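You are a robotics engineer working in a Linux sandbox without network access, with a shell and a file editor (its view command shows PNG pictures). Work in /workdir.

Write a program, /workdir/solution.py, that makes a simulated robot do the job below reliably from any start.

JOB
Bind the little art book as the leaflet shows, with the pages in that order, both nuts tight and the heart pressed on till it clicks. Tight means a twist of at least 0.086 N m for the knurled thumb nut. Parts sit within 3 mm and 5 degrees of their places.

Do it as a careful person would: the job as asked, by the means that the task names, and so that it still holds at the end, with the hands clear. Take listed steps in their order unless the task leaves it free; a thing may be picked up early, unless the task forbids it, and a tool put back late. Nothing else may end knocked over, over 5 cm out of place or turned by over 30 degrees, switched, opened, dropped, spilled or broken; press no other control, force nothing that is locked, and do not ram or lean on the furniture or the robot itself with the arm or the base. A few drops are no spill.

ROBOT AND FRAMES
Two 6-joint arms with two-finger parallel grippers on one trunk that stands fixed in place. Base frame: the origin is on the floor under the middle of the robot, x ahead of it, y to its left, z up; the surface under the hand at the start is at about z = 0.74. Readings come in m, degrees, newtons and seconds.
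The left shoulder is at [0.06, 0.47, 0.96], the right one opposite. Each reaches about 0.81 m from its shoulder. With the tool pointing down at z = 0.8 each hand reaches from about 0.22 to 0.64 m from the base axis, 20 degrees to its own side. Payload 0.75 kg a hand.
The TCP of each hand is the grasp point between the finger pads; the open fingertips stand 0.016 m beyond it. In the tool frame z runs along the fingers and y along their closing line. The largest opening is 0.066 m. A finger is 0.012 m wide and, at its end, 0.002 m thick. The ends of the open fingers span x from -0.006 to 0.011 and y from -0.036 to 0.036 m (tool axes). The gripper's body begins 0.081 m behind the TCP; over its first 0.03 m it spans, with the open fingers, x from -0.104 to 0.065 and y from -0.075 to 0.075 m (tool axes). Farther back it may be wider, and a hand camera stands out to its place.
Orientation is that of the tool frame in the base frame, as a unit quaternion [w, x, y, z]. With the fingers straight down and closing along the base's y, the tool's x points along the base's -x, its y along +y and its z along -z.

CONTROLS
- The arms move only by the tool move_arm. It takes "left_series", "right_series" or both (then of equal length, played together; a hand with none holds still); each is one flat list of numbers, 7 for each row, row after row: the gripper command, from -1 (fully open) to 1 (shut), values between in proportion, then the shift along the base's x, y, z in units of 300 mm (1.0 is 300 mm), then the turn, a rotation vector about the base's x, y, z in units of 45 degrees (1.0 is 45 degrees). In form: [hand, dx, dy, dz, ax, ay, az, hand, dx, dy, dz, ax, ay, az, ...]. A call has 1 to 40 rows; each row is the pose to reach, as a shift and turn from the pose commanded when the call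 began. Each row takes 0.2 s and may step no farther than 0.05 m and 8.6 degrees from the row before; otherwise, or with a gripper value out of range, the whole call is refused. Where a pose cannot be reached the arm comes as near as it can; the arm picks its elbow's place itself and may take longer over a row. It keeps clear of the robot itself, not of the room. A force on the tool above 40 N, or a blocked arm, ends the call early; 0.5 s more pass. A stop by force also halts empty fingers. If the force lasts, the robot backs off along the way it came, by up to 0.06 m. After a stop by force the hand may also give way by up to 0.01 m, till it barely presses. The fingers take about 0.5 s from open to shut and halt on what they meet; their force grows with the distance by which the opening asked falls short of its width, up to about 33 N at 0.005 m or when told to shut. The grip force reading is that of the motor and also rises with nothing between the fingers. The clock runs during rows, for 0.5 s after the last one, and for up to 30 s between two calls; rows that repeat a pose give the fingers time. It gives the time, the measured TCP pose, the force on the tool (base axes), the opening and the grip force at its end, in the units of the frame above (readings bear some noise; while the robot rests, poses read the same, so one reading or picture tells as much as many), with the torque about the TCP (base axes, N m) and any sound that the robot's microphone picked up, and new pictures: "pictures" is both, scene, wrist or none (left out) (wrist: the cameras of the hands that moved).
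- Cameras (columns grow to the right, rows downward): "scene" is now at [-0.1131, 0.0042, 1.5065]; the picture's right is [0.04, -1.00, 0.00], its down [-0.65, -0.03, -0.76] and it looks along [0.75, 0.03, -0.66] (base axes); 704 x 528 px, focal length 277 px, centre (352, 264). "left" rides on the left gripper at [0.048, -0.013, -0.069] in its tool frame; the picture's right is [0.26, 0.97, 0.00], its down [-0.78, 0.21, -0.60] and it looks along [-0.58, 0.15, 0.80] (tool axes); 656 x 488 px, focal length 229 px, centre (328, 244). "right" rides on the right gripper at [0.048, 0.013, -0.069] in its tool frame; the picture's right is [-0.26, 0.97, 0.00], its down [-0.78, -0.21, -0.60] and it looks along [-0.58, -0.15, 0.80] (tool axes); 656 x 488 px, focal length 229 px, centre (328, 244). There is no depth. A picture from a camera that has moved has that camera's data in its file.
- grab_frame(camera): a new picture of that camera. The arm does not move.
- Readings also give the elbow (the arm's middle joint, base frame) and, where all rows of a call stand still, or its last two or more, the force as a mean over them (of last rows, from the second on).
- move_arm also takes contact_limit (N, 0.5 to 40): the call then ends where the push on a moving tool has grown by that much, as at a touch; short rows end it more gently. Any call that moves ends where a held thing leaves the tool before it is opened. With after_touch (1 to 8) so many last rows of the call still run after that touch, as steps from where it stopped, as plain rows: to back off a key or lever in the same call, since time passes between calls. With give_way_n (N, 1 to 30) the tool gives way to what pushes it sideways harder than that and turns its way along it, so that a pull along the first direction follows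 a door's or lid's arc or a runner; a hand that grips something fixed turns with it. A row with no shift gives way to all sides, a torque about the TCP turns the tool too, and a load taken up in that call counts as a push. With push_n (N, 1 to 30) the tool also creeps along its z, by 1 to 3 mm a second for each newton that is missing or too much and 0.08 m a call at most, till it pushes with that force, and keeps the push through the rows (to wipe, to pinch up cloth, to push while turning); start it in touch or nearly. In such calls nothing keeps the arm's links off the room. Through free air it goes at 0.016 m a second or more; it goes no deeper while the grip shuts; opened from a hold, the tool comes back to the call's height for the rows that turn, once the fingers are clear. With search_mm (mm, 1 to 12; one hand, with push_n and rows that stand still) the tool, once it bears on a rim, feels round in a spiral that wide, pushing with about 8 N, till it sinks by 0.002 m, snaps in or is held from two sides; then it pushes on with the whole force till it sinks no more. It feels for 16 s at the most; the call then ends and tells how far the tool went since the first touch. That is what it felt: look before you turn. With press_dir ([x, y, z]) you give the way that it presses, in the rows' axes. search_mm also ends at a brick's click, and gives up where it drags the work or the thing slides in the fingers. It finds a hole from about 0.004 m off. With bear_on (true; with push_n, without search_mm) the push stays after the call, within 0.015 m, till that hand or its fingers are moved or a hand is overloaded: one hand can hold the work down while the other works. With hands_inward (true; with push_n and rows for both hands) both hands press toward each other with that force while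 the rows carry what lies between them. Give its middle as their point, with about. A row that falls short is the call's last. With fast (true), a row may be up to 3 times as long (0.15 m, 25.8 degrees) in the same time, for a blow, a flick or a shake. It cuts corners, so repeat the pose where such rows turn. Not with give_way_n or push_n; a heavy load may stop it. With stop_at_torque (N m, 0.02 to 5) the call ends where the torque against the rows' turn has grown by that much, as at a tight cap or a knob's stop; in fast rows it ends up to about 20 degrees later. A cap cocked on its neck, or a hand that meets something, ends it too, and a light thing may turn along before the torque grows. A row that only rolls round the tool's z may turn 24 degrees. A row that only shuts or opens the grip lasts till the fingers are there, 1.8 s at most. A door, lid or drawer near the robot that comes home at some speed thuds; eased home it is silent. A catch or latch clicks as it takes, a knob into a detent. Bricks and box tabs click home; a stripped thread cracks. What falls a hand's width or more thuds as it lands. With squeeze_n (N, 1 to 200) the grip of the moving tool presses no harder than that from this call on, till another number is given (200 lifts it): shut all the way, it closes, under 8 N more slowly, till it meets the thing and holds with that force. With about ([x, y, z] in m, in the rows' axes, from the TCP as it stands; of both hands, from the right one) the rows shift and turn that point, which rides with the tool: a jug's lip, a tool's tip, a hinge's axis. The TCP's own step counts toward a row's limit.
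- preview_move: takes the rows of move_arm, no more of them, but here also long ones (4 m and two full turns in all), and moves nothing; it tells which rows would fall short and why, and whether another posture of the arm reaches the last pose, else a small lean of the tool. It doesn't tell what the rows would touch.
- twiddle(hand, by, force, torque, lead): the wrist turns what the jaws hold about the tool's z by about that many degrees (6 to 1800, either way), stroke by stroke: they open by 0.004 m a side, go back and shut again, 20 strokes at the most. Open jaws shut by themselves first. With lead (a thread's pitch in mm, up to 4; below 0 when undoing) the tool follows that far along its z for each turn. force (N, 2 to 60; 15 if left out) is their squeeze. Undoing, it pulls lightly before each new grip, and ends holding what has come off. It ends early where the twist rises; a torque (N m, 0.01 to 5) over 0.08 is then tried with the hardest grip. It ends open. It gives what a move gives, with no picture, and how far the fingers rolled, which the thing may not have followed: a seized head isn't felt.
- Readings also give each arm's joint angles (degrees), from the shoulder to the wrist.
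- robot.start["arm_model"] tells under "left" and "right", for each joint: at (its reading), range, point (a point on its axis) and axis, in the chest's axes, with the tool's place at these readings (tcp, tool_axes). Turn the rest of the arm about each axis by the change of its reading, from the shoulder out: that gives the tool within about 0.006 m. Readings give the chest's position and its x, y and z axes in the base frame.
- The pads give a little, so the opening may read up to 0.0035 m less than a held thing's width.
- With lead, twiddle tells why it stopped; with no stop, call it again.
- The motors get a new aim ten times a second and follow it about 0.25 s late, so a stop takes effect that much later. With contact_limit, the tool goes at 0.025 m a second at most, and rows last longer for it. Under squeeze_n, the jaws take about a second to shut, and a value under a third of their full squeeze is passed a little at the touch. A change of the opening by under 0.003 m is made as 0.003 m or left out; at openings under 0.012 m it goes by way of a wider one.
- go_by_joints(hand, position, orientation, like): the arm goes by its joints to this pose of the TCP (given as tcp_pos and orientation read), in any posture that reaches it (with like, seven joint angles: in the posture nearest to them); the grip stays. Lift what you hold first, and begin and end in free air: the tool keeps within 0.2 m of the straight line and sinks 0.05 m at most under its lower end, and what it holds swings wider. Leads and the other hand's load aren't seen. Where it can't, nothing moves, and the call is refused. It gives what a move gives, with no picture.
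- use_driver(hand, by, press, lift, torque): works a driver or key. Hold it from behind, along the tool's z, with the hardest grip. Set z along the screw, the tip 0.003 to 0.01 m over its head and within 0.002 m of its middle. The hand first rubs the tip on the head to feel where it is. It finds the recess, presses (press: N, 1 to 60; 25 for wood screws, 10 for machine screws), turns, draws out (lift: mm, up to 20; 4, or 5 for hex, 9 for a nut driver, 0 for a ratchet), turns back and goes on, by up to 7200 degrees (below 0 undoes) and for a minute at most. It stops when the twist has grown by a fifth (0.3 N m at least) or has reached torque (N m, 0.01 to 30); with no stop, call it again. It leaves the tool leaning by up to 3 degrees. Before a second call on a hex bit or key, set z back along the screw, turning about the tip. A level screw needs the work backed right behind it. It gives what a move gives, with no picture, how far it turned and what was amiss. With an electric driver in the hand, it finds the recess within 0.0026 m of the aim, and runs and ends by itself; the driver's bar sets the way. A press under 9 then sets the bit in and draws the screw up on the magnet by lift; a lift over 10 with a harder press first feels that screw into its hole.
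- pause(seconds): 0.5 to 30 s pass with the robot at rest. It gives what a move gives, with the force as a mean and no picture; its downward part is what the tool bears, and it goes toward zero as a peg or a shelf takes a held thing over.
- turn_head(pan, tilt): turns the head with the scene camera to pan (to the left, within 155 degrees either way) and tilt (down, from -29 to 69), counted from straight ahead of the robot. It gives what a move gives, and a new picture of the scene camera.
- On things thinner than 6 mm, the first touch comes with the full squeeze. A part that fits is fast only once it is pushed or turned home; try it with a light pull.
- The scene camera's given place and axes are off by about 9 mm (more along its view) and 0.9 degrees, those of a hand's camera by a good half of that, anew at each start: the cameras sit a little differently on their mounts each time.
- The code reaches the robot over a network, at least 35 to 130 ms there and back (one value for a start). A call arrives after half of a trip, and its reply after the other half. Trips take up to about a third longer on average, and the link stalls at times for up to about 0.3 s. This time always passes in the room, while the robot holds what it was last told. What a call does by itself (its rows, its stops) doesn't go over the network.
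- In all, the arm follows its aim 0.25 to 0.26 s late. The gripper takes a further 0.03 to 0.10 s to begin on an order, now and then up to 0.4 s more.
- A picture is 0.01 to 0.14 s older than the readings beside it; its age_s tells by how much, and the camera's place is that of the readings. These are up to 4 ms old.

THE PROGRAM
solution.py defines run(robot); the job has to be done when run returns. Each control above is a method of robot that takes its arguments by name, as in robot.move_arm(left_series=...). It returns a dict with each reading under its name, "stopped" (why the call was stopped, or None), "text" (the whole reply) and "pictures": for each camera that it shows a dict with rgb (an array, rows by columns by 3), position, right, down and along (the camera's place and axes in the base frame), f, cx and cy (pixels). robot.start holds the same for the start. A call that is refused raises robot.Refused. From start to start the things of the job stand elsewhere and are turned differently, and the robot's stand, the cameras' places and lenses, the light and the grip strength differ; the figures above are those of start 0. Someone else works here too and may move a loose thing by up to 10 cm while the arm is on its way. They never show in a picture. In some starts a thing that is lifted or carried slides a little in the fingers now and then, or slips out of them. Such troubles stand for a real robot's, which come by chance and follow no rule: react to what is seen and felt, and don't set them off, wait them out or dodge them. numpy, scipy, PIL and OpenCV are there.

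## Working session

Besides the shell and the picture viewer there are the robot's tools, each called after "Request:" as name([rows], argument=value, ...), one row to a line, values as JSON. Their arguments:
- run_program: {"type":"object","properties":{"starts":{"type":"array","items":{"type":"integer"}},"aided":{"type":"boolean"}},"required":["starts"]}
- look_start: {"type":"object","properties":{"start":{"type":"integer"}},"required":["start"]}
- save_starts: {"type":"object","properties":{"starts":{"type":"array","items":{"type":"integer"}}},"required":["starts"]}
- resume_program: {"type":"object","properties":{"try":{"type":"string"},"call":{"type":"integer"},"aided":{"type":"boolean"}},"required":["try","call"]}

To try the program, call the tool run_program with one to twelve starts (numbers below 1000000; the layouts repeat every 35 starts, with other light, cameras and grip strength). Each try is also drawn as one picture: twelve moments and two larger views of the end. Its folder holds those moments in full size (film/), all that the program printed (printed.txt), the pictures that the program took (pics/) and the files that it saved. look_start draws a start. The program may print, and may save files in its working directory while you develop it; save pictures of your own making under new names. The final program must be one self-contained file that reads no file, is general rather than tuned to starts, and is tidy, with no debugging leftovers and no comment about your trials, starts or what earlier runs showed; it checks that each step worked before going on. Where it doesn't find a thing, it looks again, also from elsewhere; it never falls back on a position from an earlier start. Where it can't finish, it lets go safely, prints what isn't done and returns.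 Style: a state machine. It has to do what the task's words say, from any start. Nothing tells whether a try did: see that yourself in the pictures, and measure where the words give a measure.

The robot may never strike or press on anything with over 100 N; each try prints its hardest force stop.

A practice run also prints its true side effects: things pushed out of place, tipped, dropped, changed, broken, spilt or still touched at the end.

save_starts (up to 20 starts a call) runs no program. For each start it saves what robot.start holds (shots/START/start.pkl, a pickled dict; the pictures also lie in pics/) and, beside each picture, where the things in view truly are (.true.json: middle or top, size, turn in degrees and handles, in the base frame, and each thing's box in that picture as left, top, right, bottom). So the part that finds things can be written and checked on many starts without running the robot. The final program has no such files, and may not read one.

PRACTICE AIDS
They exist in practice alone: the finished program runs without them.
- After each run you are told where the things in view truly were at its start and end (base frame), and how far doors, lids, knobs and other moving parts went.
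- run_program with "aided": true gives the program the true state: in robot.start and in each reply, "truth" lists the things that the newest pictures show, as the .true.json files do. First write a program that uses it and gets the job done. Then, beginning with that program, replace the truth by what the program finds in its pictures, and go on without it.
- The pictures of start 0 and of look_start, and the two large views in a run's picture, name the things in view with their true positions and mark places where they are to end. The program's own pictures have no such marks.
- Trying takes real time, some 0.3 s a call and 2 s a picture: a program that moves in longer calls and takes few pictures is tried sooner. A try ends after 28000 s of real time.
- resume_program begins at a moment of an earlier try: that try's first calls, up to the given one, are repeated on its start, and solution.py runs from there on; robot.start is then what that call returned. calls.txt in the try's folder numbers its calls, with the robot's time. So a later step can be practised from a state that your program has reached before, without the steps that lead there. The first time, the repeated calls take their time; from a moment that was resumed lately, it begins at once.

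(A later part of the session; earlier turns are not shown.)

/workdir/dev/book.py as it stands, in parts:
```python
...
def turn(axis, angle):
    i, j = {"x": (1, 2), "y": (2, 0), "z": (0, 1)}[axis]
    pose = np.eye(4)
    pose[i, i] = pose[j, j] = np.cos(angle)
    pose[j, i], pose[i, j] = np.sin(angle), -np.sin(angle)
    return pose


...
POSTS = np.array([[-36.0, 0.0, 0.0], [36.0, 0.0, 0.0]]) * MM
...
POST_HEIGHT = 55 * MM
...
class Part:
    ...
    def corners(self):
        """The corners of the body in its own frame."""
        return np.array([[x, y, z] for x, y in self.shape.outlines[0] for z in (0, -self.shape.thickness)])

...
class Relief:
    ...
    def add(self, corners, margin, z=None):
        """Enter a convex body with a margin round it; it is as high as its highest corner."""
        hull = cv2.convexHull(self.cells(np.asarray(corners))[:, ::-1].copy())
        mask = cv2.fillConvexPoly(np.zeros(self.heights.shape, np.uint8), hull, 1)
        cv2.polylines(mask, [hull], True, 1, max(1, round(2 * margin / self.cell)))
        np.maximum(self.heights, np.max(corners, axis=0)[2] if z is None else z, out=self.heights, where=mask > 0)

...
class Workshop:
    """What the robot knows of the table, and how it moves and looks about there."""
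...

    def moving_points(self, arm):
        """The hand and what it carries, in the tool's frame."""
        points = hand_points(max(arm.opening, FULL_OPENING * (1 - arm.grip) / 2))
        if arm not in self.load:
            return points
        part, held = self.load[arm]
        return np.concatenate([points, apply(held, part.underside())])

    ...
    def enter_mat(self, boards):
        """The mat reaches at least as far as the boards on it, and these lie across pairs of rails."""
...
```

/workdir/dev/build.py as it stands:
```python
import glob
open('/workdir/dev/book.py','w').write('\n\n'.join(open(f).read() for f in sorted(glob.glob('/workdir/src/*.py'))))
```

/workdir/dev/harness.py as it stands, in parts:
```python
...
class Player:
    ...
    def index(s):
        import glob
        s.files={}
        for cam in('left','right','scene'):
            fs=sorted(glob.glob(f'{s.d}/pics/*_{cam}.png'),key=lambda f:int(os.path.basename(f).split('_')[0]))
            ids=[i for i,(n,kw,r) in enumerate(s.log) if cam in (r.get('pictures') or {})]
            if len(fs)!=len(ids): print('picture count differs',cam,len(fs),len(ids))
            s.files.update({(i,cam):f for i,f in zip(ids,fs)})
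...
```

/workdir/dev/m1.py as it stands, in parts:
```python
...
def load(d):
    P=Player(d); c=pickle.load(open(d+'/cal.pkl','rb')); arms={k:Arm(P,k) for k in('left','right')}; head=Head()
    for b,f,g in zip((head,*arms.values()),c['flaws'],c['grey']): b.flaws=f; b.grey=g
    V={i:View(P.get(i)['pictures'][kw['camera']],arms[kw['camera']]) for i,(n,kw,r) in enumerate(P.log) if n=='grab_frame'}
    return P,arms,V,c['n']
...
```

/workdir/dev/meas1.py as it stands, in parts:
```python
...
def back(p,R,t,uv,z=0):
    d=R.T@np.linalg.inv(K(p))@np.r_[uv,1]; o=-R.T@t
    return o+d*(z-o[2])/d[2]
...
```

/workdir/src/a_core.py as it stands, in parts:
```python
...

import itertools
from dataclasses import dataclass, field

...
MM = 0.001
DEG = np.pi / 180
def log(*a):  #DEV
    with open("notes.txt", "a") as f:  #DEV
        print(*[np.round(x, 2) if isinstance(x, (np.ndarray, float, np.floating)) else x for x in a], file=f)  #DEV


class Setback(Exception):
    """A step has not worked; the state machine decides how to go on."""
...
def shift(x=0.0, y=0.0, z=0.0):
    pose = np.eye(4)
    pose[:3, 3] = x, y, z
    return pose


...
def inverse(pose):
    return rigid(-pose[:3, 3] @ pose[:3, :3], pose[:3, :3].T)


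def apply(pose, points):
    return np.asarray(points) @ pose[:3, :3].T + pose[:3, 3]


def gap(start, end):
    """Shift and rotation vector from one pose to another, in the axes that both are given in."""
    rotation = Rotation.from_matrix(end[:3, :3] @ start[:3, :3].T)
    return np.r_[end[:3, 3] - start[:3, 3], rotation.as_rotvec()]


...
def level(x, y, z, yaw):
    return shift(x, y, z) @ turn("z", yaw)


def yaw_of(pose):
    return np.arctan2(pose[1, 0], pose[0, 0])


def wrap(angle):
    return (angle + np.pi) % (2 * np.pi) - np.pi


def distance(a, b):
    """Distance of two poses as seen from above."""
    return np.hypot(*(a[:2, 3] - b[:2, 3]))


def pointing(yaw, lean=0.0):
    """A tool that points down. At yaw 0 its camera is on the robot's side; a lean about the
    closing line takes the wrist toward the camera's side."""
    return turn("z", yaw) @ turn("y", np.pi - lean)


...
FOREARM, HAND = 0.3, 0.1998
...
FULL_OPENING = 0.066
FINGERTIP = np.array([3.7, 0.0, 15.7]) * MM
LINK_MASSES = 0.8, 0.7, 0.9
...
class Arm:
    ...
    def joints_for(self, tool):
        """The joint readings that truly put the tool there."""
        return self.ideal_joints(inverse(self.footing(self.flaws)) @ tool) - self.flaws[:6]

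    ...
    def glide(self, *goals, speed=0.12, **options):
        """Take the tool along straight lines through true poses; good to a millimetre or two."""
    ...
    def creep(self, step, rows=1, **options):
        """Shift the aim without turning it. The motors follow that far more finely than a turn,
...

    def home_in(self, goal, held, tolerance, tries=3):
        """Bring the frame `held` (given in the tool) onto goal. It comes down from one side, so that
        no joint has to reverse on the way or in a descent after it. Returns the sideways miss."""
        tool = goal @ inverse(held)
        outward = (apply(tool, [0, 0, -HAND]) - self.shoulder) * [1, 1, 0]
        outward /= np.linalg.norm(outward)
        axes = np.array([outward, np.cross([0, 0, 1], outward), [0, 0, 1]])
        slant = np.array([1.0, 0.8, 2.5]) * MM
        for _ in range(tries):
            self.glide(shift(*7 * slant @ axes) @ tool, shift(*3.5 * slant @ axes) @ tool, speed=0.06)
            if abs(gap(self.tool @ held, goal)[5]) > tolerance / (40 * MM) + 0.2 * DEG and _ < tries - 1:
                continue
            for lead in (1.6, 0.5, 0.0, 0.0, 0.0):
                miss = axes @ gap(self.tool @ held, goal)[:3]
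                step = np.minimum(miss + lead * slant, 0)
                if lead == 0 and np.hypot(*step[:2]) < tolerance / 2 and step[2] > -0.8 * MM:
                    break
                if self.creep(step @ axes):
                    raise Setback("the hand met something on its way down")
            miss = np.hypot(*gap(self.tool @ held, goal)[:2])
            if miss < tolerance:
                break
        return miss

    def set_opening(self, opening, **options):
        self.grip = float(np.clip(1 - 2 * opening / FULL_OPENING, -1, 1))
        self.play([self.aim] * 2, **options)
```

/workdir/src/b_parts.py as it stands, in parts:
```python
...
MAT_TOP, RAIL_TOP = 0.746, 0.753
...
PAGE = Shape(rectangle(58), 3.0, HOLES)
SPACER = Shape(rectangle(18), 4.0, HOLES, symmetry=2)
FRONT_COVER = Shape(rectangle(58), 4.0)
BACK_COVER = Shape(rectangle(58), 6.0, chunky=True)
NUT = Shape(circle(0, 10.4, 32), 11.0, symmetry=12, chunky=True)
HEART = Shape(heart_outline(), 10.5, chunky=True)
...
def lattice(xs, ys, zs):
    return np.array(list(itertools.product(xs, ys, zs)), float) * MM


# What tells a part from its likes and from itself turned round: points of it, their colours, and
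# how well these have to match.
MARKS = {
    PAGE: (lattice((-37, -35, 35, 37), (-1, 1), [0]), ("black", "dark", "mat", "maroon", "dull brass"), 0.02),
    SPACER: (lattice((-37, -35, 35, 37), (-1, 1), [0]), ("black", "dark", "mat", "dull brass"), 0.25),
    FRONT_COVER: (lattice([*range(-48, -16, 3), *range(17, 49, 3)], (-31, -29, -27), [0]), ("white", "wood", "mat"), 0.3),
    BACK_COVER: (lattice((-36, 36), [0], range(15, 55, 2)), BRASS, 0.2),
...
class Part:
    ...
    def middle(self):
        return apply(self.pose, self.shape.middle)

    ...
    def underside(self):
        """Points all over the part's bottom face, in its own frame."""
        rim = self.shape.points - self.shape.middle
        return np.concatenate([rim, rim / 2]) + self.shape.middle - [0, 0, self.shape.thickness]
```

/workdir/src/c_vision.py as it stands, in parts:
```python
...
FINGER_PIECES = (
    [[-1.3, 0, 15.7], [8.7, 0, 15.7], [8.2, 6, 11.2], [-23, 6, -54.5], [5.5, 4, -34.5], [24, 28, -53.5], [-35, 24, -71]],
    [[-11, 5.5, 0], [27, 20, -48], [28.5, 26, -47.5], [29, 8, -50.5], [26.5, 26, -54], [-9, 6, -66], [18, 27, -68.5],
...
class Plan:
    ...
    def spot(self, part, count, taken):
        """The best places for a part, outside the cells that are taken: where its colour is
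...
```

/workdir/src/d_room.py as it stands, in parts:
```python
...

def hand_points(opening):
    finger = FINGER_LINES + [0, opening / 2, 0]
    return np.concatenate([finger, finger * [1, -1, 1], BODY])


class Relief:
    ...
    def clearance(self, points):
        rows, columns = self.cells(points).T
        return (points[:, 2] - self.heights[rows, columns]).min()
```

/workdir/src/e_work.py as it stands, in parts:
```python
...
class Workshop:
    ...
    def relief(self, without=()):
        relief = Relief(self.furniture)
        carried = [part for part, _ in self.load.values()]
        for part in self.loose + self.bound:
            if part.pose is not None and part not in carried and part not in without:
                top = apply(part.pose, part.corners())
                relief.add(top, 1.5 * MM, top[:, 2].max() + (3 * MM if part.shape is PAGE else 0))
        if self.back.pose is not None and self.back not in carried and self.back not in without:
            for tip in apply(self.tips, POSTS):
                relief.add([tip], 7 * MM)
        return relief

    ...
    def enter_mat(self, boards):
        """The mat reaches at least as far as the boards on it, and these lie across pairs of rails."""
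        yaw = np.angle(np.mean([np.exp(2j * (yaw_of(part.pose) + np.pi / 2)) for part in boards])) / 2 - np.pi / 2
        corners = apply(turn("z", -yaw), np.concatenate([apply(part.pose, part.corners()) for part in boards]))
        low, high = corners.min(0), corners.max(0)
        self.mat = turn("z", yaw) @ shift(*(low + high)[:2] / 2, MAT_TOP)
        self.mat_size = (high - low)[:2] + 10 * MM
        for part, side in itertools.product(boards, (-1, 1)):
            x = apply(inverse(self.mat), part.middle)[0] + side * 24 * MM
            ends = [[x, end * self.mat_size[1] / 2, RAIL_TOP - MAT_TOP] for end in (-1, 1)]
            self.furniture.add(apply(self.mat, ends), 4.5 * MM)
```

View /tmp/m.png

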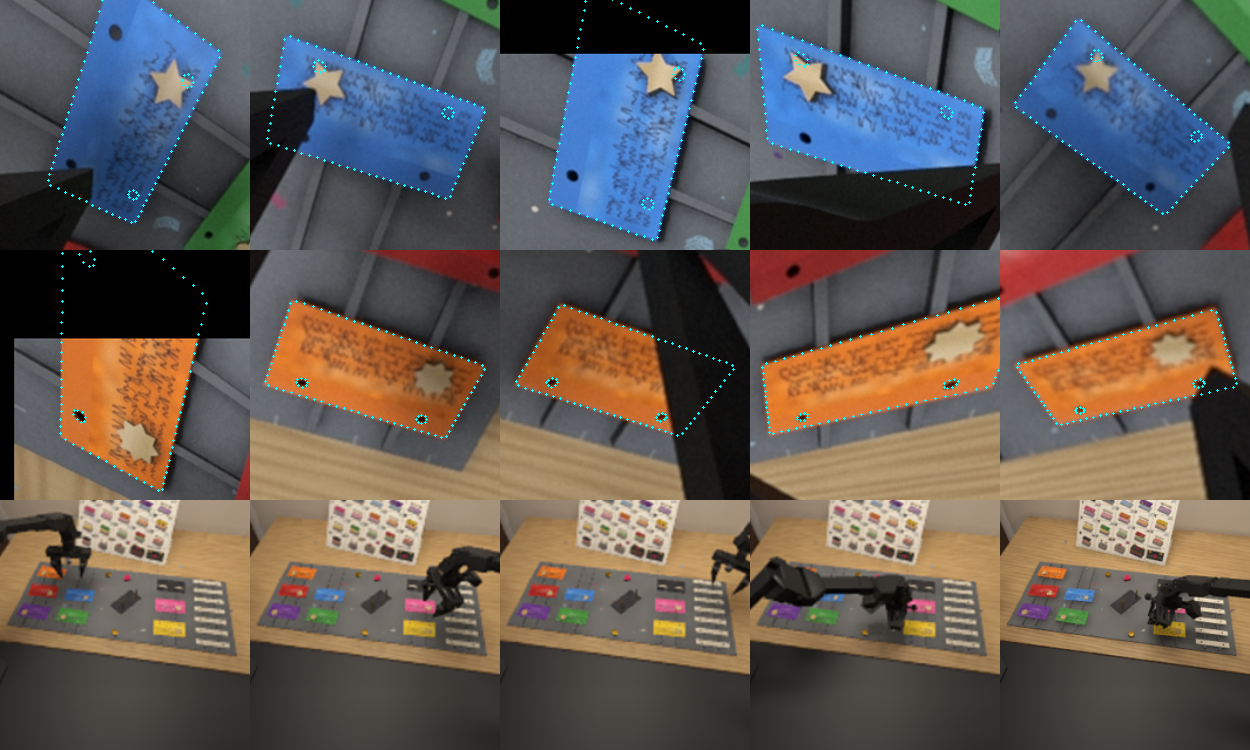

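```bash
cd /workdir
python3 - <<'E'
p='src/b_parts.py'; s=open(p).read()
a=s.index('    PAGE: (lattice'); b=s.index('    FRONT_COVER: (lattice')
s=s[:a]+'''    PAGE: (lattice((-37, -35, 35, 37), (-1, 1), [0]), ("dark",), 0.15),
    SPACER: (lattice((-37, -35, 35, 37), (-1, 1), [0]), ("dark",), 0.05),
'''+s[b:]
open(p,'w').write(s)
p='src/a_core.py'; s=open(p).read()
s=s.replace('FINGERTIP = np.array([3.7, 0.0, 15.7]) * MM','FINGERTIP, PAD_WIDTH = np.array([3.4, 0.0, 16.3]) * MM, 13 * MM')
s=s.replace('import itertools\n','import functools\nimport itertools\n')
a=s.index('    def home_in('); b=s.index('    def set_opening')
s=s[:a]+'''    def approach(self, tool):
        """Axes (outward, sideways, up) for coming down to a pose, and how steep the way has to be
        for the shoulder and the forearm's roll to run as they will in a descent after it."""
        outward = (apply(tool, [0, 0, -HAND]) - self.shoulder) * [1, 1, 0]
        outward /= np.linalg.norm(outward)
        axes = np.array([outward, np.cross([0, 0, 1], outward), [0, 0, 1]])
        out, side, up = (self.joints_for(shift(*axis * MM) @ tool) - self.joints_for(tool) for axis in axes)
        axes[1] *= 1 if side[3] * up[3] > 0 else -1
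        return axes, np.clip(-1.3 * out[1] / up[1], 1.5, 6)

    def home_in(self, goal, held, tolerance, tries=3):
        """Bring the frame `held` (given in the tool) onto goal. It comes down from one side, so that
        no joint has to reverse on the way or in a descent after it. Returns the sideways miss."""
        tool = goal @ inverse(held)
        axes, steepness = self.approach(tool)
        slant = np.array([1.0, 0.8, steepness]) * MM
        for left in reversed(range(tries)):
            self.glide(*(shift(*(lead * slant + [0, 0, rise * MM]) @ axes) @ tool for lead, rise in ((6.5, 11), (3, 7))),
                       speed=0.06)
            if left and abs(gap(self.tool @ held, goal)[5]) > tolerance / (50 * MM):
                continue
            for lead, rise in (1.4, 4.5), (0.5, 3), (0.15, 1.5), (0, 0), (0, 0):
                miss = axes @ gap(self.tool @ held, goal)[:3]
                step = np.minimum(miss + lead * slant + [0, 0, rise * MM], 0)
                step[0] = max(step[0], step[2] / steepness)
                log("      home", lead, miss * 1000)  #DEV
                if step[2] < -0.6 * MM and self.creep(step @ axes):
                    raise Setback("the hand met something on its way down")
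            miss = np.hypot(*gap(self.tool @ held, goal)[:2])
            log("    homed", self.side, round(steepness, 1), axes @ gap(self.tool @ held, goal)[:3] * 1000, gap(self.tool @ held, goal)[3:] / DEG)  #DEV
            if miss < tolerance:
                break
        return miss

    def sink(self, depth, stride=5 * MM):
        """Go straight down by depth, or till something bears the hand. Returns what is left of the way."""
        goal, asked = self.tool[2, 3] - depth, 0.0
        while (left := self.tool[2, 3] - goal) > 0.5 * MM and asked < depth - left + 3.5 * MM:
            asked += min(left, stride)
            if self.creep(np.array([0, 0, -min(left, stride)])):
                break
        return self.tool[2, 3] - goal

'''+s[b:]
open(p,'w').write(s)
p='src/d_room.py'; s=open(p).read()
s=s.replace('def hand_points(opening):','@functools.lru_cache\ndef hand_points(opening):')
open(p,'w').write(s)
p='src/c_vision.py'; s=open(p).read()
s=s.replace('[[-1.3, 0, 15.7], [8.7, 0, 15.7],','[[-3, 0, 16.3], [9.8, 0, 16.3],')
open(p,'w').write(s)
p='src/e_work.py'; s=open(p).read()
s=s.replace('''        for part, side in itertools.product(boards, (-1, 1)):
            x = apply(inverse(self.mat), part.middle)[0] + side * 24 * MM
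            ends = [[x, end * self.mat_size[1] / 2, RAIL_TOP - MAT_TOP] for end in (-1, 1)]
''','''        xs = np.sort(apply(inverse(self.mat), [part.middle for part in boards])[:, 0])
        self.tracks = [group.mean() for group in np.split(xs, np.flatnonzero(np.diff(xs) > 50 * MM) + 1)]
        for x, side in itertools.product(self.tracks, (-1, 1)):
            ends = [[x + side * 24 * MM, end * self.mat_size[1] / 2, RAIL_TOP - MAT_TOP] for end in (-1, 1)]
''')
open(p,'w').write(s)
E
cat > src/f_plan.py <<'E'
# ---------------------------------------------------------------------------------------------
# Planning
# ---------------------------------------------------------------------------------------------

@dataclass(eq=False)
class Hold:
    """A way to grip a part: the tool's pose in the part's frame, and the width between the pads.
    Only some holds are fit for the assembly itself; the others serve to set a part down elsewhere."""
    tool: np.ndarray
    width: float
    opening: float
    cost: float
    assembles: bool = True


def pads_at(point, below, yaw, lean):
    """The tool with its pads round a point, reaching so far below it (mm, degrees)."""
    tool, lean = pointing(yaw * DEG, lean * DEG), lean * DEG
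    beyond = (below * MM - PAD_WIDTH / 2 * abs(np.sin(lean))) / np.cos(lean)
    return shift(*np.multiply(point, MM) - tool[:3, :3] @ (FINGERTIP - [0, 0, beyond])) @ tool


@functools.lru_cache
def holds(shape):
    """All the holds on a shape. A slight lean away from the camera gives it the best view."""
    half, width, around = shape.thickness / 2 / MM, shape.size[1], range(0, 360, 15)
    if shape is BACK_COVER:
        return [Hold(pads_at((x, 0, 36), 12, yaw, lean), 4.5 * MM, 30 * MM, abs(lean + 5) / 20)
                for x in (-36, 36) for yaw in around for lean in range(-45, 46, 15)]
    if shape is NUT:
        upright = [Hold(shift(z=FINGERTIP[2] - 8.5 * MM) @ pointing(yaw * DEG), 22 * MM, 34 * MM, 0) for yaw in around]
        return upright + [Hold(pads_at((0, 0, -half), half - 2, yaw, lean), 22 * MM, 34 * MM, abs(lean) / 20, False)
                          for yaw in around for lean in (-40, -30, -15, 15, 30, 40)]
    if shape is HEART:
        return [Hold(pads_at((0, 3.7, -half), half - 2.5, yaw, lean), 30 * MM, 42 * MM, abs(lean) / 20, abs(lean) <= 15)
                for yaw in (90, -90) for lean in range(-45, 46, 5)]
    return [Hold(pads_at((0, shape.middle[1] / MM, -half), half + reach, yaw, lean), width,
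                 min(width + 10 * MM, FULL_OPENING), abs(lean + 20) / 20 + extra, lean <= 10)
            for yaw in (0, 180) for lean in range(-45, 46, 5) for reach, extra in ((2, 0), (0, 3))]


@dataclass
class Move:
    """A part is to go to a target: its place in the book, or a stop on the way there."""
    part: Part
    arm: Arm
    hold: Hold
    target: np.ndarray
    final: bool
    cost: float


def strain(arm, hold, pose, relief):
    """What it costs an arm to hold a part so at that pose; infinite where it has no reach or no room."""
    tool = pose @ hold.tool
    spare = arm.spare(tool)
    if spare < 6 * MM or arm.spare(shift(z=45 * MM) @ tool) < 0:
        return np.inf
    if relief.clearance(apply(tool, hand_points(hold.opening))) < -1 * MM:
        return np.inf
    return max(0.0, 1 - spare / (50 * MM)) ** 2


class Planner:
    """Finds the arm, the hold and, if need be, the stop by which a part gets to one of its places."""

    def __init__(self, shop, part):
        self.shop, self.part, self.relief = shop, part, shop.relief(without=[part])
        self.grips = [(arm, hold) for arm in shop.arms for hold in holds(part.shape)]
        self.at_source = shop.relief() if part.shape is BACK_COVER else self.relief

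    def usable(self, grips, pose, relief):
        """The grips that work at a pose with their costs, the best first."""
        rated = [(hold.cost + strain(arm, hold, pose, relief), arm, hold) for arm, hold in grips]
        return sorted((entry for entry in rated if entry[0] < np.inf), key=lambda entry: entry[0])

    def best(self, starts, targets, final):
        """The best move to one of the targets with one of the grips that work at the start."""
        best = None
        for cost, arm, hold in starts:
            if best and best.cost < cost:
                break
            for target in targets if hold.assembles or not final else ():
                roll = abs(wrap(yaw_of(target) - yaw_of(self.part.pose)))
                total = cost + strain(arm, hold, target, self.relief) + 0.1 * roll
                if total < (best.cost if best else np.inf):
                    best = Move(self.part, arm, hold, target, final, total)
        return best

    def direct(self, places):
        return self.best(self.usable(self.grips, self.part.pose, self.at_source), places, True)

    def stops(self, near):
        """Free places to lie on the rails or on the mat, those near a pose first."""
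        shop, shape = self.shop, self.part.shape
        thin, half = shape in (PAGE, SPACER, FRONT_COVER), shop.mat_size / 2
        xs, ys = (np.arange(0.035 - end, end - 0.034, 0.02) for end in half)
        spots = [(x, y, RAIL_TOP - MAT_TOP, 0.0) for x in shop.tracks for y in ys if thin]
        spots += [(x, y, 0.0, 0.3) for x in xs for y in ys]
        spots.sort(key=lambda spot: spot[3] + distance(shop.mat @ shift(*spot[:3]), near))
        margins = [[x, y, 0] for x in (-15 * MM, 15 * MM) for y in (-15 * MM, 15 * MM)]
        footprint = np.concatenate([self.part.underside() + margin for margin in margins])
        yaws = [0] if shape is NUT else (0, 180) if thin else range(0, 360, 45)
        for x, y, z, _ in spots:
            for yaw in yaws:
                pose = shop.mat @ level(x, y, z + shape.thickness, yaw * DEG) @ shift(*-shape.middle)
                if self.relief.clearance(apply(pose, footprint)) > -0.5 * MM and not shop.in_book_zone(self.part, pose):
                    yield pose

    def by_stop(self, places):
        """The first of two moves that get the part to one of its places."""
        starts = self.usable(self.grips, self.part.pose, self.at_source)
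        ends = list({(arm, hold) for place in places for _, arm, hold in self.usable(self.grips, place, self.relief)
                     if hold.assembles})
        moves = []
        for stop in self.stops(places[0]) if starts and ends else ():
            onward = self.usable(ends, stop, self.relief)
            move = onward and self.best(starts, [stop], False)
            if move:
                move.cost += onward[0][0] + 0.02 * len(moves)
                moves.append(move)
                if len(moves) == 12:
                    break
        return min(moves, key=lambda move: move.cost, default=None)
E
python3 dev/build.py; python3 -c "import sys; sys.path.insert(0,'dev'); import book"
```

```text
(no output)
```

```bash
cd /workdir; python3 - <<'E'
p='src/f_plan.py'; s=open(p).read()
s=s.replace('''    def __init__(self, shop, part):
        self.shop, self.part, self.relief = shop, part, shop.relief(without=[part])
        self.grips = [(arm, hold) for arm in shop.arms for hold in holds(part.shape)]
        self.at_source = shop.relief() if part.shape is BACK_COVER else self.relief
''','''    def __init__(self, shop, part, without=()):
        self.shop, self.part, self.relief = shop, part, shop.relief(without=[part, *without])
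        self.grips = [(arm, hold) for arm in shop.arms for hold in holds(part.shape)]
        self.starts = self.usable(self.grips, part.pose, shop.relief() if part.shape is BACK_COVER else self.relief)
''')
s=s.replace('''    def best(self, starts, targets, final):''','''    def best(self, targets, final=True):''')
s=s.replace('for cost, arm, hold in starts:','for cost, arm, hold in self.starts:')
s=s.replace('''    def direct(self, places):
        return self.best(self.usable(self.grips, self.part.pose, self.at_source), places, True)

''','')
s=s.replace('''        starts = self.usable(self.grips, self.part.pose, self.at_source)
        ends''','''        ends''').replace('if starts and ends','if self.starts and ends').replace('self.best(starts, [stop], False)','self.best([stop], False)')
s=s.replace("and not shop.in_book_zone(self.part, pose):","and not shop.in_the_way(self.part, pose, shop.site):")
s+='''

def choose_site(shop):
    """Where to build the book: on bare mat, with its spine to the rear like the pages', where the
    parts get most easily and a hand can stand upright over both posts."""
    small, half = [*shop.nuts, shop.heart], shop.mat_size / 2
    bare = shop.relief(without=[shop.back, *small])
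    planners = [Planner(shop, part, [shop.back, *small]) for part in (*shop.pages, *shop.spacers, shop.front)]
    footprint = np.concatenate([shop.back.underside() + [x, 0, 1.5 * MM] for x in (-8 * MM, 8 * MM)])
    sites = [shop.mat @ shift(x, y, BACK_COVER.thickness) @ shift(*-BACK_COVER.middle)
             for x in np.arange(-half[0], half[0], 0.012) for y in np.arange(0.035 - half[1], half[1] - 0.035, 0.015)]

    def cost(site):
        if bare.clearance(apply(site, footprint)) < 0:
            return np.inf
        spare = max(min(arm.spare(shift(*tip) @ pointing(0)) for tip in apply(site @ shift(z=POST_HEIGHT), POSTS))
                    for arm in shop.arms)
        if spare < 25 * MM:
            return np.inf
        moves = [planner.best([site @ shift(z=7 * MM) @ turn("z", yaw)
                               for yaw in np.arange(planner.part.shape.symmetry) * np.pi]) for planner in planners]
        return (sum(min(move.cost, 3) if move else 3 for move in moves) + 4 * max(0, 1 - spare / (100 * MM))
                + sum(2 * shop.in_the_way(part, part.pose, site) for part in small) + 2 * (site is not shop.back.pose))

    return min(sites + [shop.back.pose] * bool(abs(wrap(yaw_of(shop.back.pose) - yaw_of(shop.mat))) < 25 * DEG), key=cost)
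'''
open(p,'w').write(s)
p='src/e_work.py'; s=open(p).read()
s=s.replace('''    def moving_points(self, arm):''','''    def in_the_way(self, part, pose, site):
        """Whether a small part at that pose would be under the book or too near it for the fingers."""
        local = apply(inverse(site) @ pose, part.corners()) - BACK_COVER.middle
        return part is not self.back and bool((abs(local[:, :2]) < BACK_COVER.size / 2 + 16 * MM).all(1).any())

    def moving_points(self, arm):''')
open(p,'w').write(s)
E
python3 dev/build.py; cat > dev/p1.py <<'E'
import sys; sys.path.insert(0,'/workdir/dev')
from book import *
import json,glob,pickle,time
class R: pass
def world(s,rng):
    r=R(); r.start=pickle.load(open(f'/workdir/shots/{s}/start.pkl','rb')); w=Workshop(r)
    T={}
    for f in glob.glob(f'/workdir/shots/{s}/pics/*.true.json'):
        for t in json.load(open(f))['things']: T[(t['name'],tuple(t['centre']))]=t
    g=lambda n:[t for k,t in T.items() if k[0]==n]
    def P(t,sh,z): return level(*t['centre'][:2],z,t['yaw']*DEG)@shift(*-sh.middle)
    w.back.pose=P(g('back cover')[0],BACK_COVER,.752); w.front.pose=P(g('front cover')[0],FRONT_COVER,.757)
    F=level(*w.front.middle,yaw_of(w.front.pose)+np.pi/2)
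    for p,(x,y) in zip(w.pages,((-100,350),(-200,495),(-100,0),(0,495),(-200,0),(-200,350),(-100,495))): p.pose=level(*apply(F,[x*MM,y*MM,0])[:2],.756,yaw_of(w.front.pose))@shift(*-PAGE.middle)
    for k,p in enumerate(w.spacers): p.pose=level(*apply(F,[(-235+46*k)*MM,-.145,0])[:2],.757,yaw_of(w.front.pose)+np.pi)
    done=[]
    for p in (*w.nuts,w.heart):
        while True:
            c=apply(F,[rng.uniform(-.25,.05),rng.uniform(.07,.28),0])
            if np.hypot(*(c-w.back.middle)[:2])>.09 and all(np.hypot(*(c-d)[:2])>.05 for d in done): break
        done.append(c); p.pose=level(*c[:2],MAT_TOP+p.shape.thickness,rng.uniform(-3.2,3.2))
    w.enter_mat(w.pages+w.spacers); return w
def d(m):
    if m is None: return 'NONE'
    t=m.part.pose@m.hold.tool; lean=-np.degrees(np.arcsin(t[2,0]))
    return f"{m.arm.side[0]}{-lean:.0f}{'' if m.final else '>'}"
if __name__=='__main__':
  for s in map(int,sys.argv[1:]):
    t=time.time(); w=world(s,np.random.default_rng(s)); w.site=choose_site(w); out=[f'{s} front {(w.front.middle[:2]*1000).round()} site {(apply(w.site,BACK_COVER.middle)[:2]*1000).round()} {time.time()-t:.0f}s','blk%d'%sum(w.in_the_way(p,p.pose,w.site) for p in (*w.nuts,w.heart))]
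    def go(p,places):
        txt=''
        for k in range(3):
            pl=Planner(w,p); m=pl.best(places) or pl.by_stop(places); txt+=d(m) if pl.starts else 'FAR'
            if m is None: break
            p.pose=m.target
            if m.final: break
        p.pose=places[0]; out.append(p.name[:2]+':'+txt)
    if w.site is not w.back.pose: go(w.back,[w.site])
    for p in (*w.nuts,w.heart):
        if w.in_the_way(p,p.pose,w.site): p.pose=next(Planner(w,p).stops(p.pose))
    z=0
    for p in [x for pair in zip(w.pages,w.spacers) for x in pair]+[w.front]:
        z+=p.shape.thickness; go(p,[w.site@shift(z=z+.002)@turn('z',k*np.pi) for k in range(p.shape.symmetry)])
    for p,post in zip(w.nuts,POSTS): go(p,[w.site@shift(*post)@shift(z=z+.011)@turn('z',k*np.pi/3) for k in range(6)])
    go(w.heart,[w.site@shift(0,-.028,z+.0105)])
    print(' '.join(out),f'{time.time()-t:.0f}s',flush=True)
E
(python3 dev/p1.py 0 1 2 3 4 5 6 7 8 9 > /tmp/a.txt 2>&1 &  python3 dev/p1.py 10 11 12 13 14 15 16 17 18 19 > /tmp/b.txt 2>&1; wait); cat /tmp/a.txt /tmp/b.txt
```

```text
0 front [636. -75.] site [419.  92.] 1s blk1 ba:l30 bl:l20 sp:NONE pu:l20 sp:NONE pi:r35 sp:NONE or:l20 sp:NONE ye:r35 sp:NONE gr:l20 sp:FAR re:l20 sp:FAR fr:FAR nu:l-30>l-0 nu:l-0 he:FAR 4s
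1 front [512. -59.] site [295.  84.] 4s blk0 ba:l15 bl:l20 sp:NONE pu:l20 sp:NONE pi:r20 sp:NONE or:l20 sp:NONE ye:l20 sp:NONE gr:l20 sp:NONE re:l20 sp:NONE fr:r20 nu:l-0 nu:l-0 he:l-0 5s
2 front [522. -49.] site [317.  89.] 4s blk3 ba:l-0 bl:l20 sp:NONE pu:l20 sp:NONE pi:r20 sp:NONE or:l20 sp:NONE ye:l20 sp:NONE gr:l20 sp:NONE re:l20 sp:NONE fr:r20 nu:l-0 nu:l-0 he:l-0 5s
3 front [ 540. -134.] site [322.  81.] 1s blk0 ba:l-0 bl:l20 sp:NONE pu:l20 sp:NONE pi:r20 sp:NONE or:l20 sp:NONE ye:r20 sp:NONE gr:l20 sp:NONE re:l20 sp:NONE fr:r20 nu:l-0 nu:r-0>l-0 he:l-0 3s
4 front [528. 116.] site [509. 371.] 2s blk0 ba:l-0 bl:l20 sp:NONE pu:l20 sp:NONE pi:l20 sp:NONE or:l20 sp:NONE ye:l20 sp:NONE gr:l20 sp:NONE re:l20 sp:FAR fr:l20 nu:l-0 nu:l-0 he:l-10 4s
5 front [519. -57.] site [310.  85.] 3s blk1 ba:l-0 bl:l20 sp:NONE pu:l20 sp:NONE pi:r20 sp:NONE or:l20 sp:NONE ye:l20 sp:NONE gr:l20 sp:NONE re:l20 sp:NONE fr:r20 nu:l-0 nu:l-0 he:l-0 5s
6 front [575. -65.] site [356.  62.] 2s blk1 ba:l-0 bl:l20 sp:NONE pu:l20 sp:NONE pi:r20 sp:NONE or:l20 sp:NONE ye:r20 sp:NONE gr:l20 sp:NONE re:l20 sp:NONE fr:FAR nu:l15>l-0 nu:l-0 he:l-0 4s
7 front [479.  72.] site [375. 269.] 3s blk0 bl:l20 sp:NONE pu:l20 sp:NONE pi:l20 sp:NONE or:l20 sp:NONE ye:l20 sp:NONE gr:l20 sp:NONE re:l20 sp:NONE fr:l20 nu:l-0 nu:l-0 he:l-0 5s
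8 front [564. -18.] site [350. 105.] 3s blk0 ba:l15 bl:l20 sp:NONE pu:l20 sp:NONE pi:r25 sp:NONE or:l20 sp:NONE ye:l20 sp:NONE gr:l20 sp:NONE re:l20 sp:NONE fr:FAR nu:l-0 nu:l-0 he:l-0 5s
9 front [ 521. -140.] site [359.  61.] 1s blk0 ba:l-0 bl:l20 sp:NONE pu:l20 sp:NONE pi:r20 sp:NONE or:l20 sp:NONE ye:r20 sp:NONE gr:l20 sp:NONE re:l20 sp:NONE fr:r20 nu:l-30>l-0 nu:l15>l-0 he:l-5 4s
10 front [ 522. -145.] site [312.  78.] 1s blk0 ba:r30 bl:l20 sp:NONE pu:l20 sp:NONE pi:r20 sp:NONE or:l20 sp:NONE ye:r20 sp:NONE gr:l20 sp:NONE re:l20 sp:NONE fr:r20 nu:l15>l-0 nu:l-0 he:l-5 4s
11 front [ 481. -122.] site [270.  77.] 2s blk1 ba:l-0 bl:l20 sp:NONE pu:l20 sp:NONE pi:r20 sp:NONE or:l20 sp:NONE ye:r20 sp:NONE gr:l20 sp:NONE re:l20 sp:NONE fr:r20 nu:l-0 nu:l-0 he:l5 4s
12 front [ 531. -183.] site [313. -68.] 1s blk1 ba:r15 bl:l20 sp:NONE pu:l20 sp:NONE pi:r20 sp:NONE or:l20 sp:NONE ye:r20 sp:NONE gr:l20 sp:NONE re:l20 sp:NONE fr:r20 nu:l-0 nu:r-0 he:r-0 3s
13 front [ 549. -141.] site [327. -33.] 1s blk0 ba:l15 bl:l20 sp:NONE pu:l20 sp:NONE pi:r20 sp:NONE or:l20 sp:NONE ye:r20 sp:NONE gr:l20 sp:NONE re:l20 sp:NONE fr:r20 nu:r30>r-0 nu:NONE he:l-0 4s
14 front [547. -87.] site [333.  72.] 2s blk0 ba:l-0 bl:l20 sp:NONE pu:l20 sp:NONE pi:r20 sp:NONE or:l20 sp:NONE ye:r20 sp:NONE gr:l20 sp:NONE re:l20 sp:NONE fr:r20 nu:l15>l-0 nu:l-15>l-0 he:l-25>l-0 5s
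15 front [477. -28.] site [270. 106.] 5s blk0 ba:l-0 bl:l20 sp:NONE pu:l20 sp:NONE pi:l20 sp:NONE or:l20 sp:NONE ye:l20 sp:NONE gr:l20 sp:NONE re:l20 sp:NONE fr:r20 nu:l-0 nu:l-0 he:l-0 6s
16 front [508.  26.] site [286. 134.] 5s blk0 ba:l-0 bl:l20 sp:NONE pu:l20 sp:NONE pi:l20 sp:NONE or:l20 sp:NONE ye:l20 sp:NONE gr:l20 sp:NONE re:l20 sp:NONE fr:l20 nu:l-0 nu:l-0 he:l-0 6s
17 front [539.  62.] site [329. 285.] 3s blk0 ba:l-0 bl:l20 sp:NONE pu:l20 sp:NONE pi:l20 sp:NONE or:l20 sp:NONE ye:l20 sp:NONE gr:l20 sp:NONE re:l20 sp:NONE fr:l25 nu:l-0 nu:l-0 he:l-0 5s
18 front [536.  50.] site [318. 165.] 4s blk0 ba:l-0 bl:l20 sp:NONE pu:l20 sp:NONE pi:l20 sp:NONE or:l20 sp:NONE ye:l20 sp:NONE gr:l20 sp:NONE re:l20 sp:NONE fr:l25 nu:l-0 nu:l-0 he:l-0 5s
19 front [541.  33.] site [329. 160.] 4s blk1 ba:l-0 bl:l20 sp:NONE pu:l20 sp:NONE pi:l20 sp:NONE or:l20 sp:NONE ye:l20 sp:NONE gr:l20 sp:NONE re:l20 sp:NONE fr:l30 nu:l-0 nu:l-0 he:l-0 5s
```

```bash
cd /workdir; python3 - <<'E'
p='src/e_work.py'; s=open(p).read()
s=s.replace('''                top = apply(part.pose, part.corners())
                relief.add(top, 1.5 * MM, top[:, 2].max() + (3 * MM if part.shape is PAGE else 0))
''','''                for corners in part.corners(), *(ORNAMENTS if part.shape is PAGE else ()):
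                    relief.add(apply(part.pose, corners), 1.5 * MM)
''')
open(p,'w').write(s)
p='src/b_parts.py'; s=open(p).read()
s=s.replace('''

# What tells a part''','''

ORNAMENTS = [lattice((20 * side, 50 * side), (-45, -15), [3]) for side in (-1, 1)]

# What tells a part''')
open(p,'w').write(s)
E
python3 dev/build.py; sed -i 's/shift(z=z+.002)/shift(z=z+.003)/; s/p.pose=places\[0\];/p.pose=shift(z=-.003)@places[0];/' dev/p1.py
(python3 dev/p1.py 0 1 2 3 4 5 6 7 8 9 > /tmp/a.txt 2>&1 &  python3 dev/p1.py 10 11 12 13 14 15 16 17 18 19 > /tmp/b.txt 2>&1; wait); cat /tmp/a.txt /tmp/b.txt | sed -E 's/ (bl|pu|or|gr|re):l20//g'
```

```text
0 front [636. -75.] site [419.  92.] 1s blk1 ba:l30 sp:r35 sp:r35 pi:r35 sp:r35 sp:r40 ye:r35 sp:r40 sp:FAR sp:FAR fr:FAR nu:l-30>l-0 nu:l-0 he:FAR 3s
1 front [512. -59.] site [295.  84.] 4s blk0 ba:l15 sp:r20 sp:r20 pi:r20 sp:r20 sp:r20 ye:l20 sp:r20 sp:r20 sp:r20 fr:r20 nu:l-0 nu:l-0 he:l-0 5s
2 front [522. -49.] site [317.  89.] 3s blk3 ba:l-0 sp:r20 sp:r20 pi:r20 sp:r20 sp:r20 ye:l20 sp:r20 sp:r20 sp:r20 fr:r20 nu:l-0 nu:l-0 he:l-0 5s
3 front [ 540. -134.] site [322.  81.] 1s blk0 ba:l-0 sp:r20 sp:r20 pi:r20 sp:r20 sp:r20 ye:r20 sp:r20 sp:r20 sp:r20 fr:r20 nu:l-0 nu:r-0>l-0 he:l-0 3s
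4 front [528. 116.] site [509. 371.] 3s blk0 ba:l-0 sp:l20 sp:l20 pi:l20 sp:l20 sp:l20 ye:l20 sp:l30 sp:r30>l20 sp:FAR fr:l20 nu:l-0 nu:l-0 he:l5 5s
5 front [519. -57.] site [310.  85.] 3s blk1 ba:l-0 sp:r20 sp:r20 pi:r20 sp:r20 sp:r20 ye:l20 sp:r20 sp:r20 sp:r20 fr:r20 nu:l-0 nu:l-0 he:l-0 5s
6 front [575. -65.] site [356.  62.] 2s blk1 ba:l-0 sp:r20 sp:r20 pi:r20 sp:r20 sp:r20 ye:r20 sp:r20 sp:r20 sp:r30 fr:FAR nu:l15>l-0 nu:l-0 he:l-0 4s
7 front [479.  72.] site [375. 269.] 3s blk0 sp:l5 sp:l20 pi:l20 sp:l20 sp:l20 ye:l20 sp:l30 sp:l-45>l20 sp:r20>l20 fr:l20 nu:l-0 nu:l-0 he:l-0 6s
8 front [564. -18.] site [350. 105.] 3s blk0 ba:l15 sp:r25 sp:r25 pi:r25 sp:r25 sp:r25 ye:l20 sp:r25 sp:r25 sp:r30 fr:FAR nu:l-0 nu:l-0 he:l-0 5s
9 front [ 521. -140.] site [359.  61.] 1s blk0 ba:l-0 sp:r20 sp:r20 pi:r20 sp:r20 sp:r20 ye:r20 sp:r20 sp:r20 sp:r20 fr:r20 nu:l-30>l-0 nu:l15>l-0 he:l-0 4s
10 front [ 522. -145.] site [312.  78.] 1s blk0 ba:r30 sp:r20 sp:r20 pi:r20 sp:r20 sp:r20 ye:r20 sp:r20 sp:r20 sp:r20 fr:r20 nu:l15>l-0 nu:l-0 he:l-5 3s
11 front [ 481. -122.] site [270.  77.] 2s blk1 ba:l-0 sp:r5 sp:r20 pi:r20 sp:r20 sp:r20 ye:r20 sp:r20 sp:r20 sp:r20 fr:r20 nu:l-0 nu:l-0 he:l-0 3s
12 front [ 531. -183.] site [313. -68.] 1s blk1 ba:r15 sp:r20 sp:r20 pi:r20 sp:r20 sp:r20 ye:r20 sp:r20 sp:r20 sp:r20 fr:r20 nu:l-0 nu:r-0 he:r-0 2s
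13 front [ 549. -141.] site [327. -33.] 1s blk0 ba:l15 sp:r20 sp:r20 pi:r20 sp:r20 sp:r20 ye:r20 sp:r20 sp:r20 sp:r20 fr:r20 nu:r30>r-0 nu:NONE he:l-0 4s
14 front [547. -87.] site [333.  72.] 2s blk0 ba:l-0 sp:r20 sp:r20 pi:r20 sp:r20 sp:r20 ye:r20 sp:r20 sp:r20 sp:r20 fr:r20 nu:l15>l-0 nu:l-15>l-0 he:l-25>l-0 5s
15 front [477. -28.] site [270. 106.] 5s blk0 ba:l-0 sp:r-10 sp:r20 pi:l20 sp:r20 sp:r20 ye:l20 sp:r20 sp:r20 sp:r20 fr:r20 nu:l-0 nu:l-0 he:l-0 6s
16 front [508.  26.] site [286. 134.] 4s blk0 ba:l-0 sp:l20 sp:r25 pi:l20 sp:r25 sp:r25 ye:l20 sp:r25 sp:r25 sp:r30 fr:l20 nu:l-0 nu:l-0 he:l-0 6s
17 front [539.  62.] site [329. 285.] 3s blk0 ba:l-0 sp:l20 sp:l20 pi:l20 sp:l25 sp:l35 ye:l20 sp:r20>l20 sp:r20>l20 sp:r30>l20 fr:l25 nu:l-0 nu:l-0 he:l-0 7s
18 front [536.  50.] site [318. 165.] 4s blk0 ba:l-0 sp:l20 sp:l25 pi:l20 sp:l30 sp:r40 ye:l20 sp:r40 sp:r40 sp:r40 fr:l25 nu:l-0 nu:l-0 he:l-0 5s
19 front [541.  33.] site [329. 160.] 4s blk1 ba:l-0 sp:l20 sp:l25 pi:l20 sp:l35 sp:r40 ye:l20 sp:r40 sp:r40 sp:r40 fr:l30 nu:l-0 nu:l-0 he:l-0 5s
```

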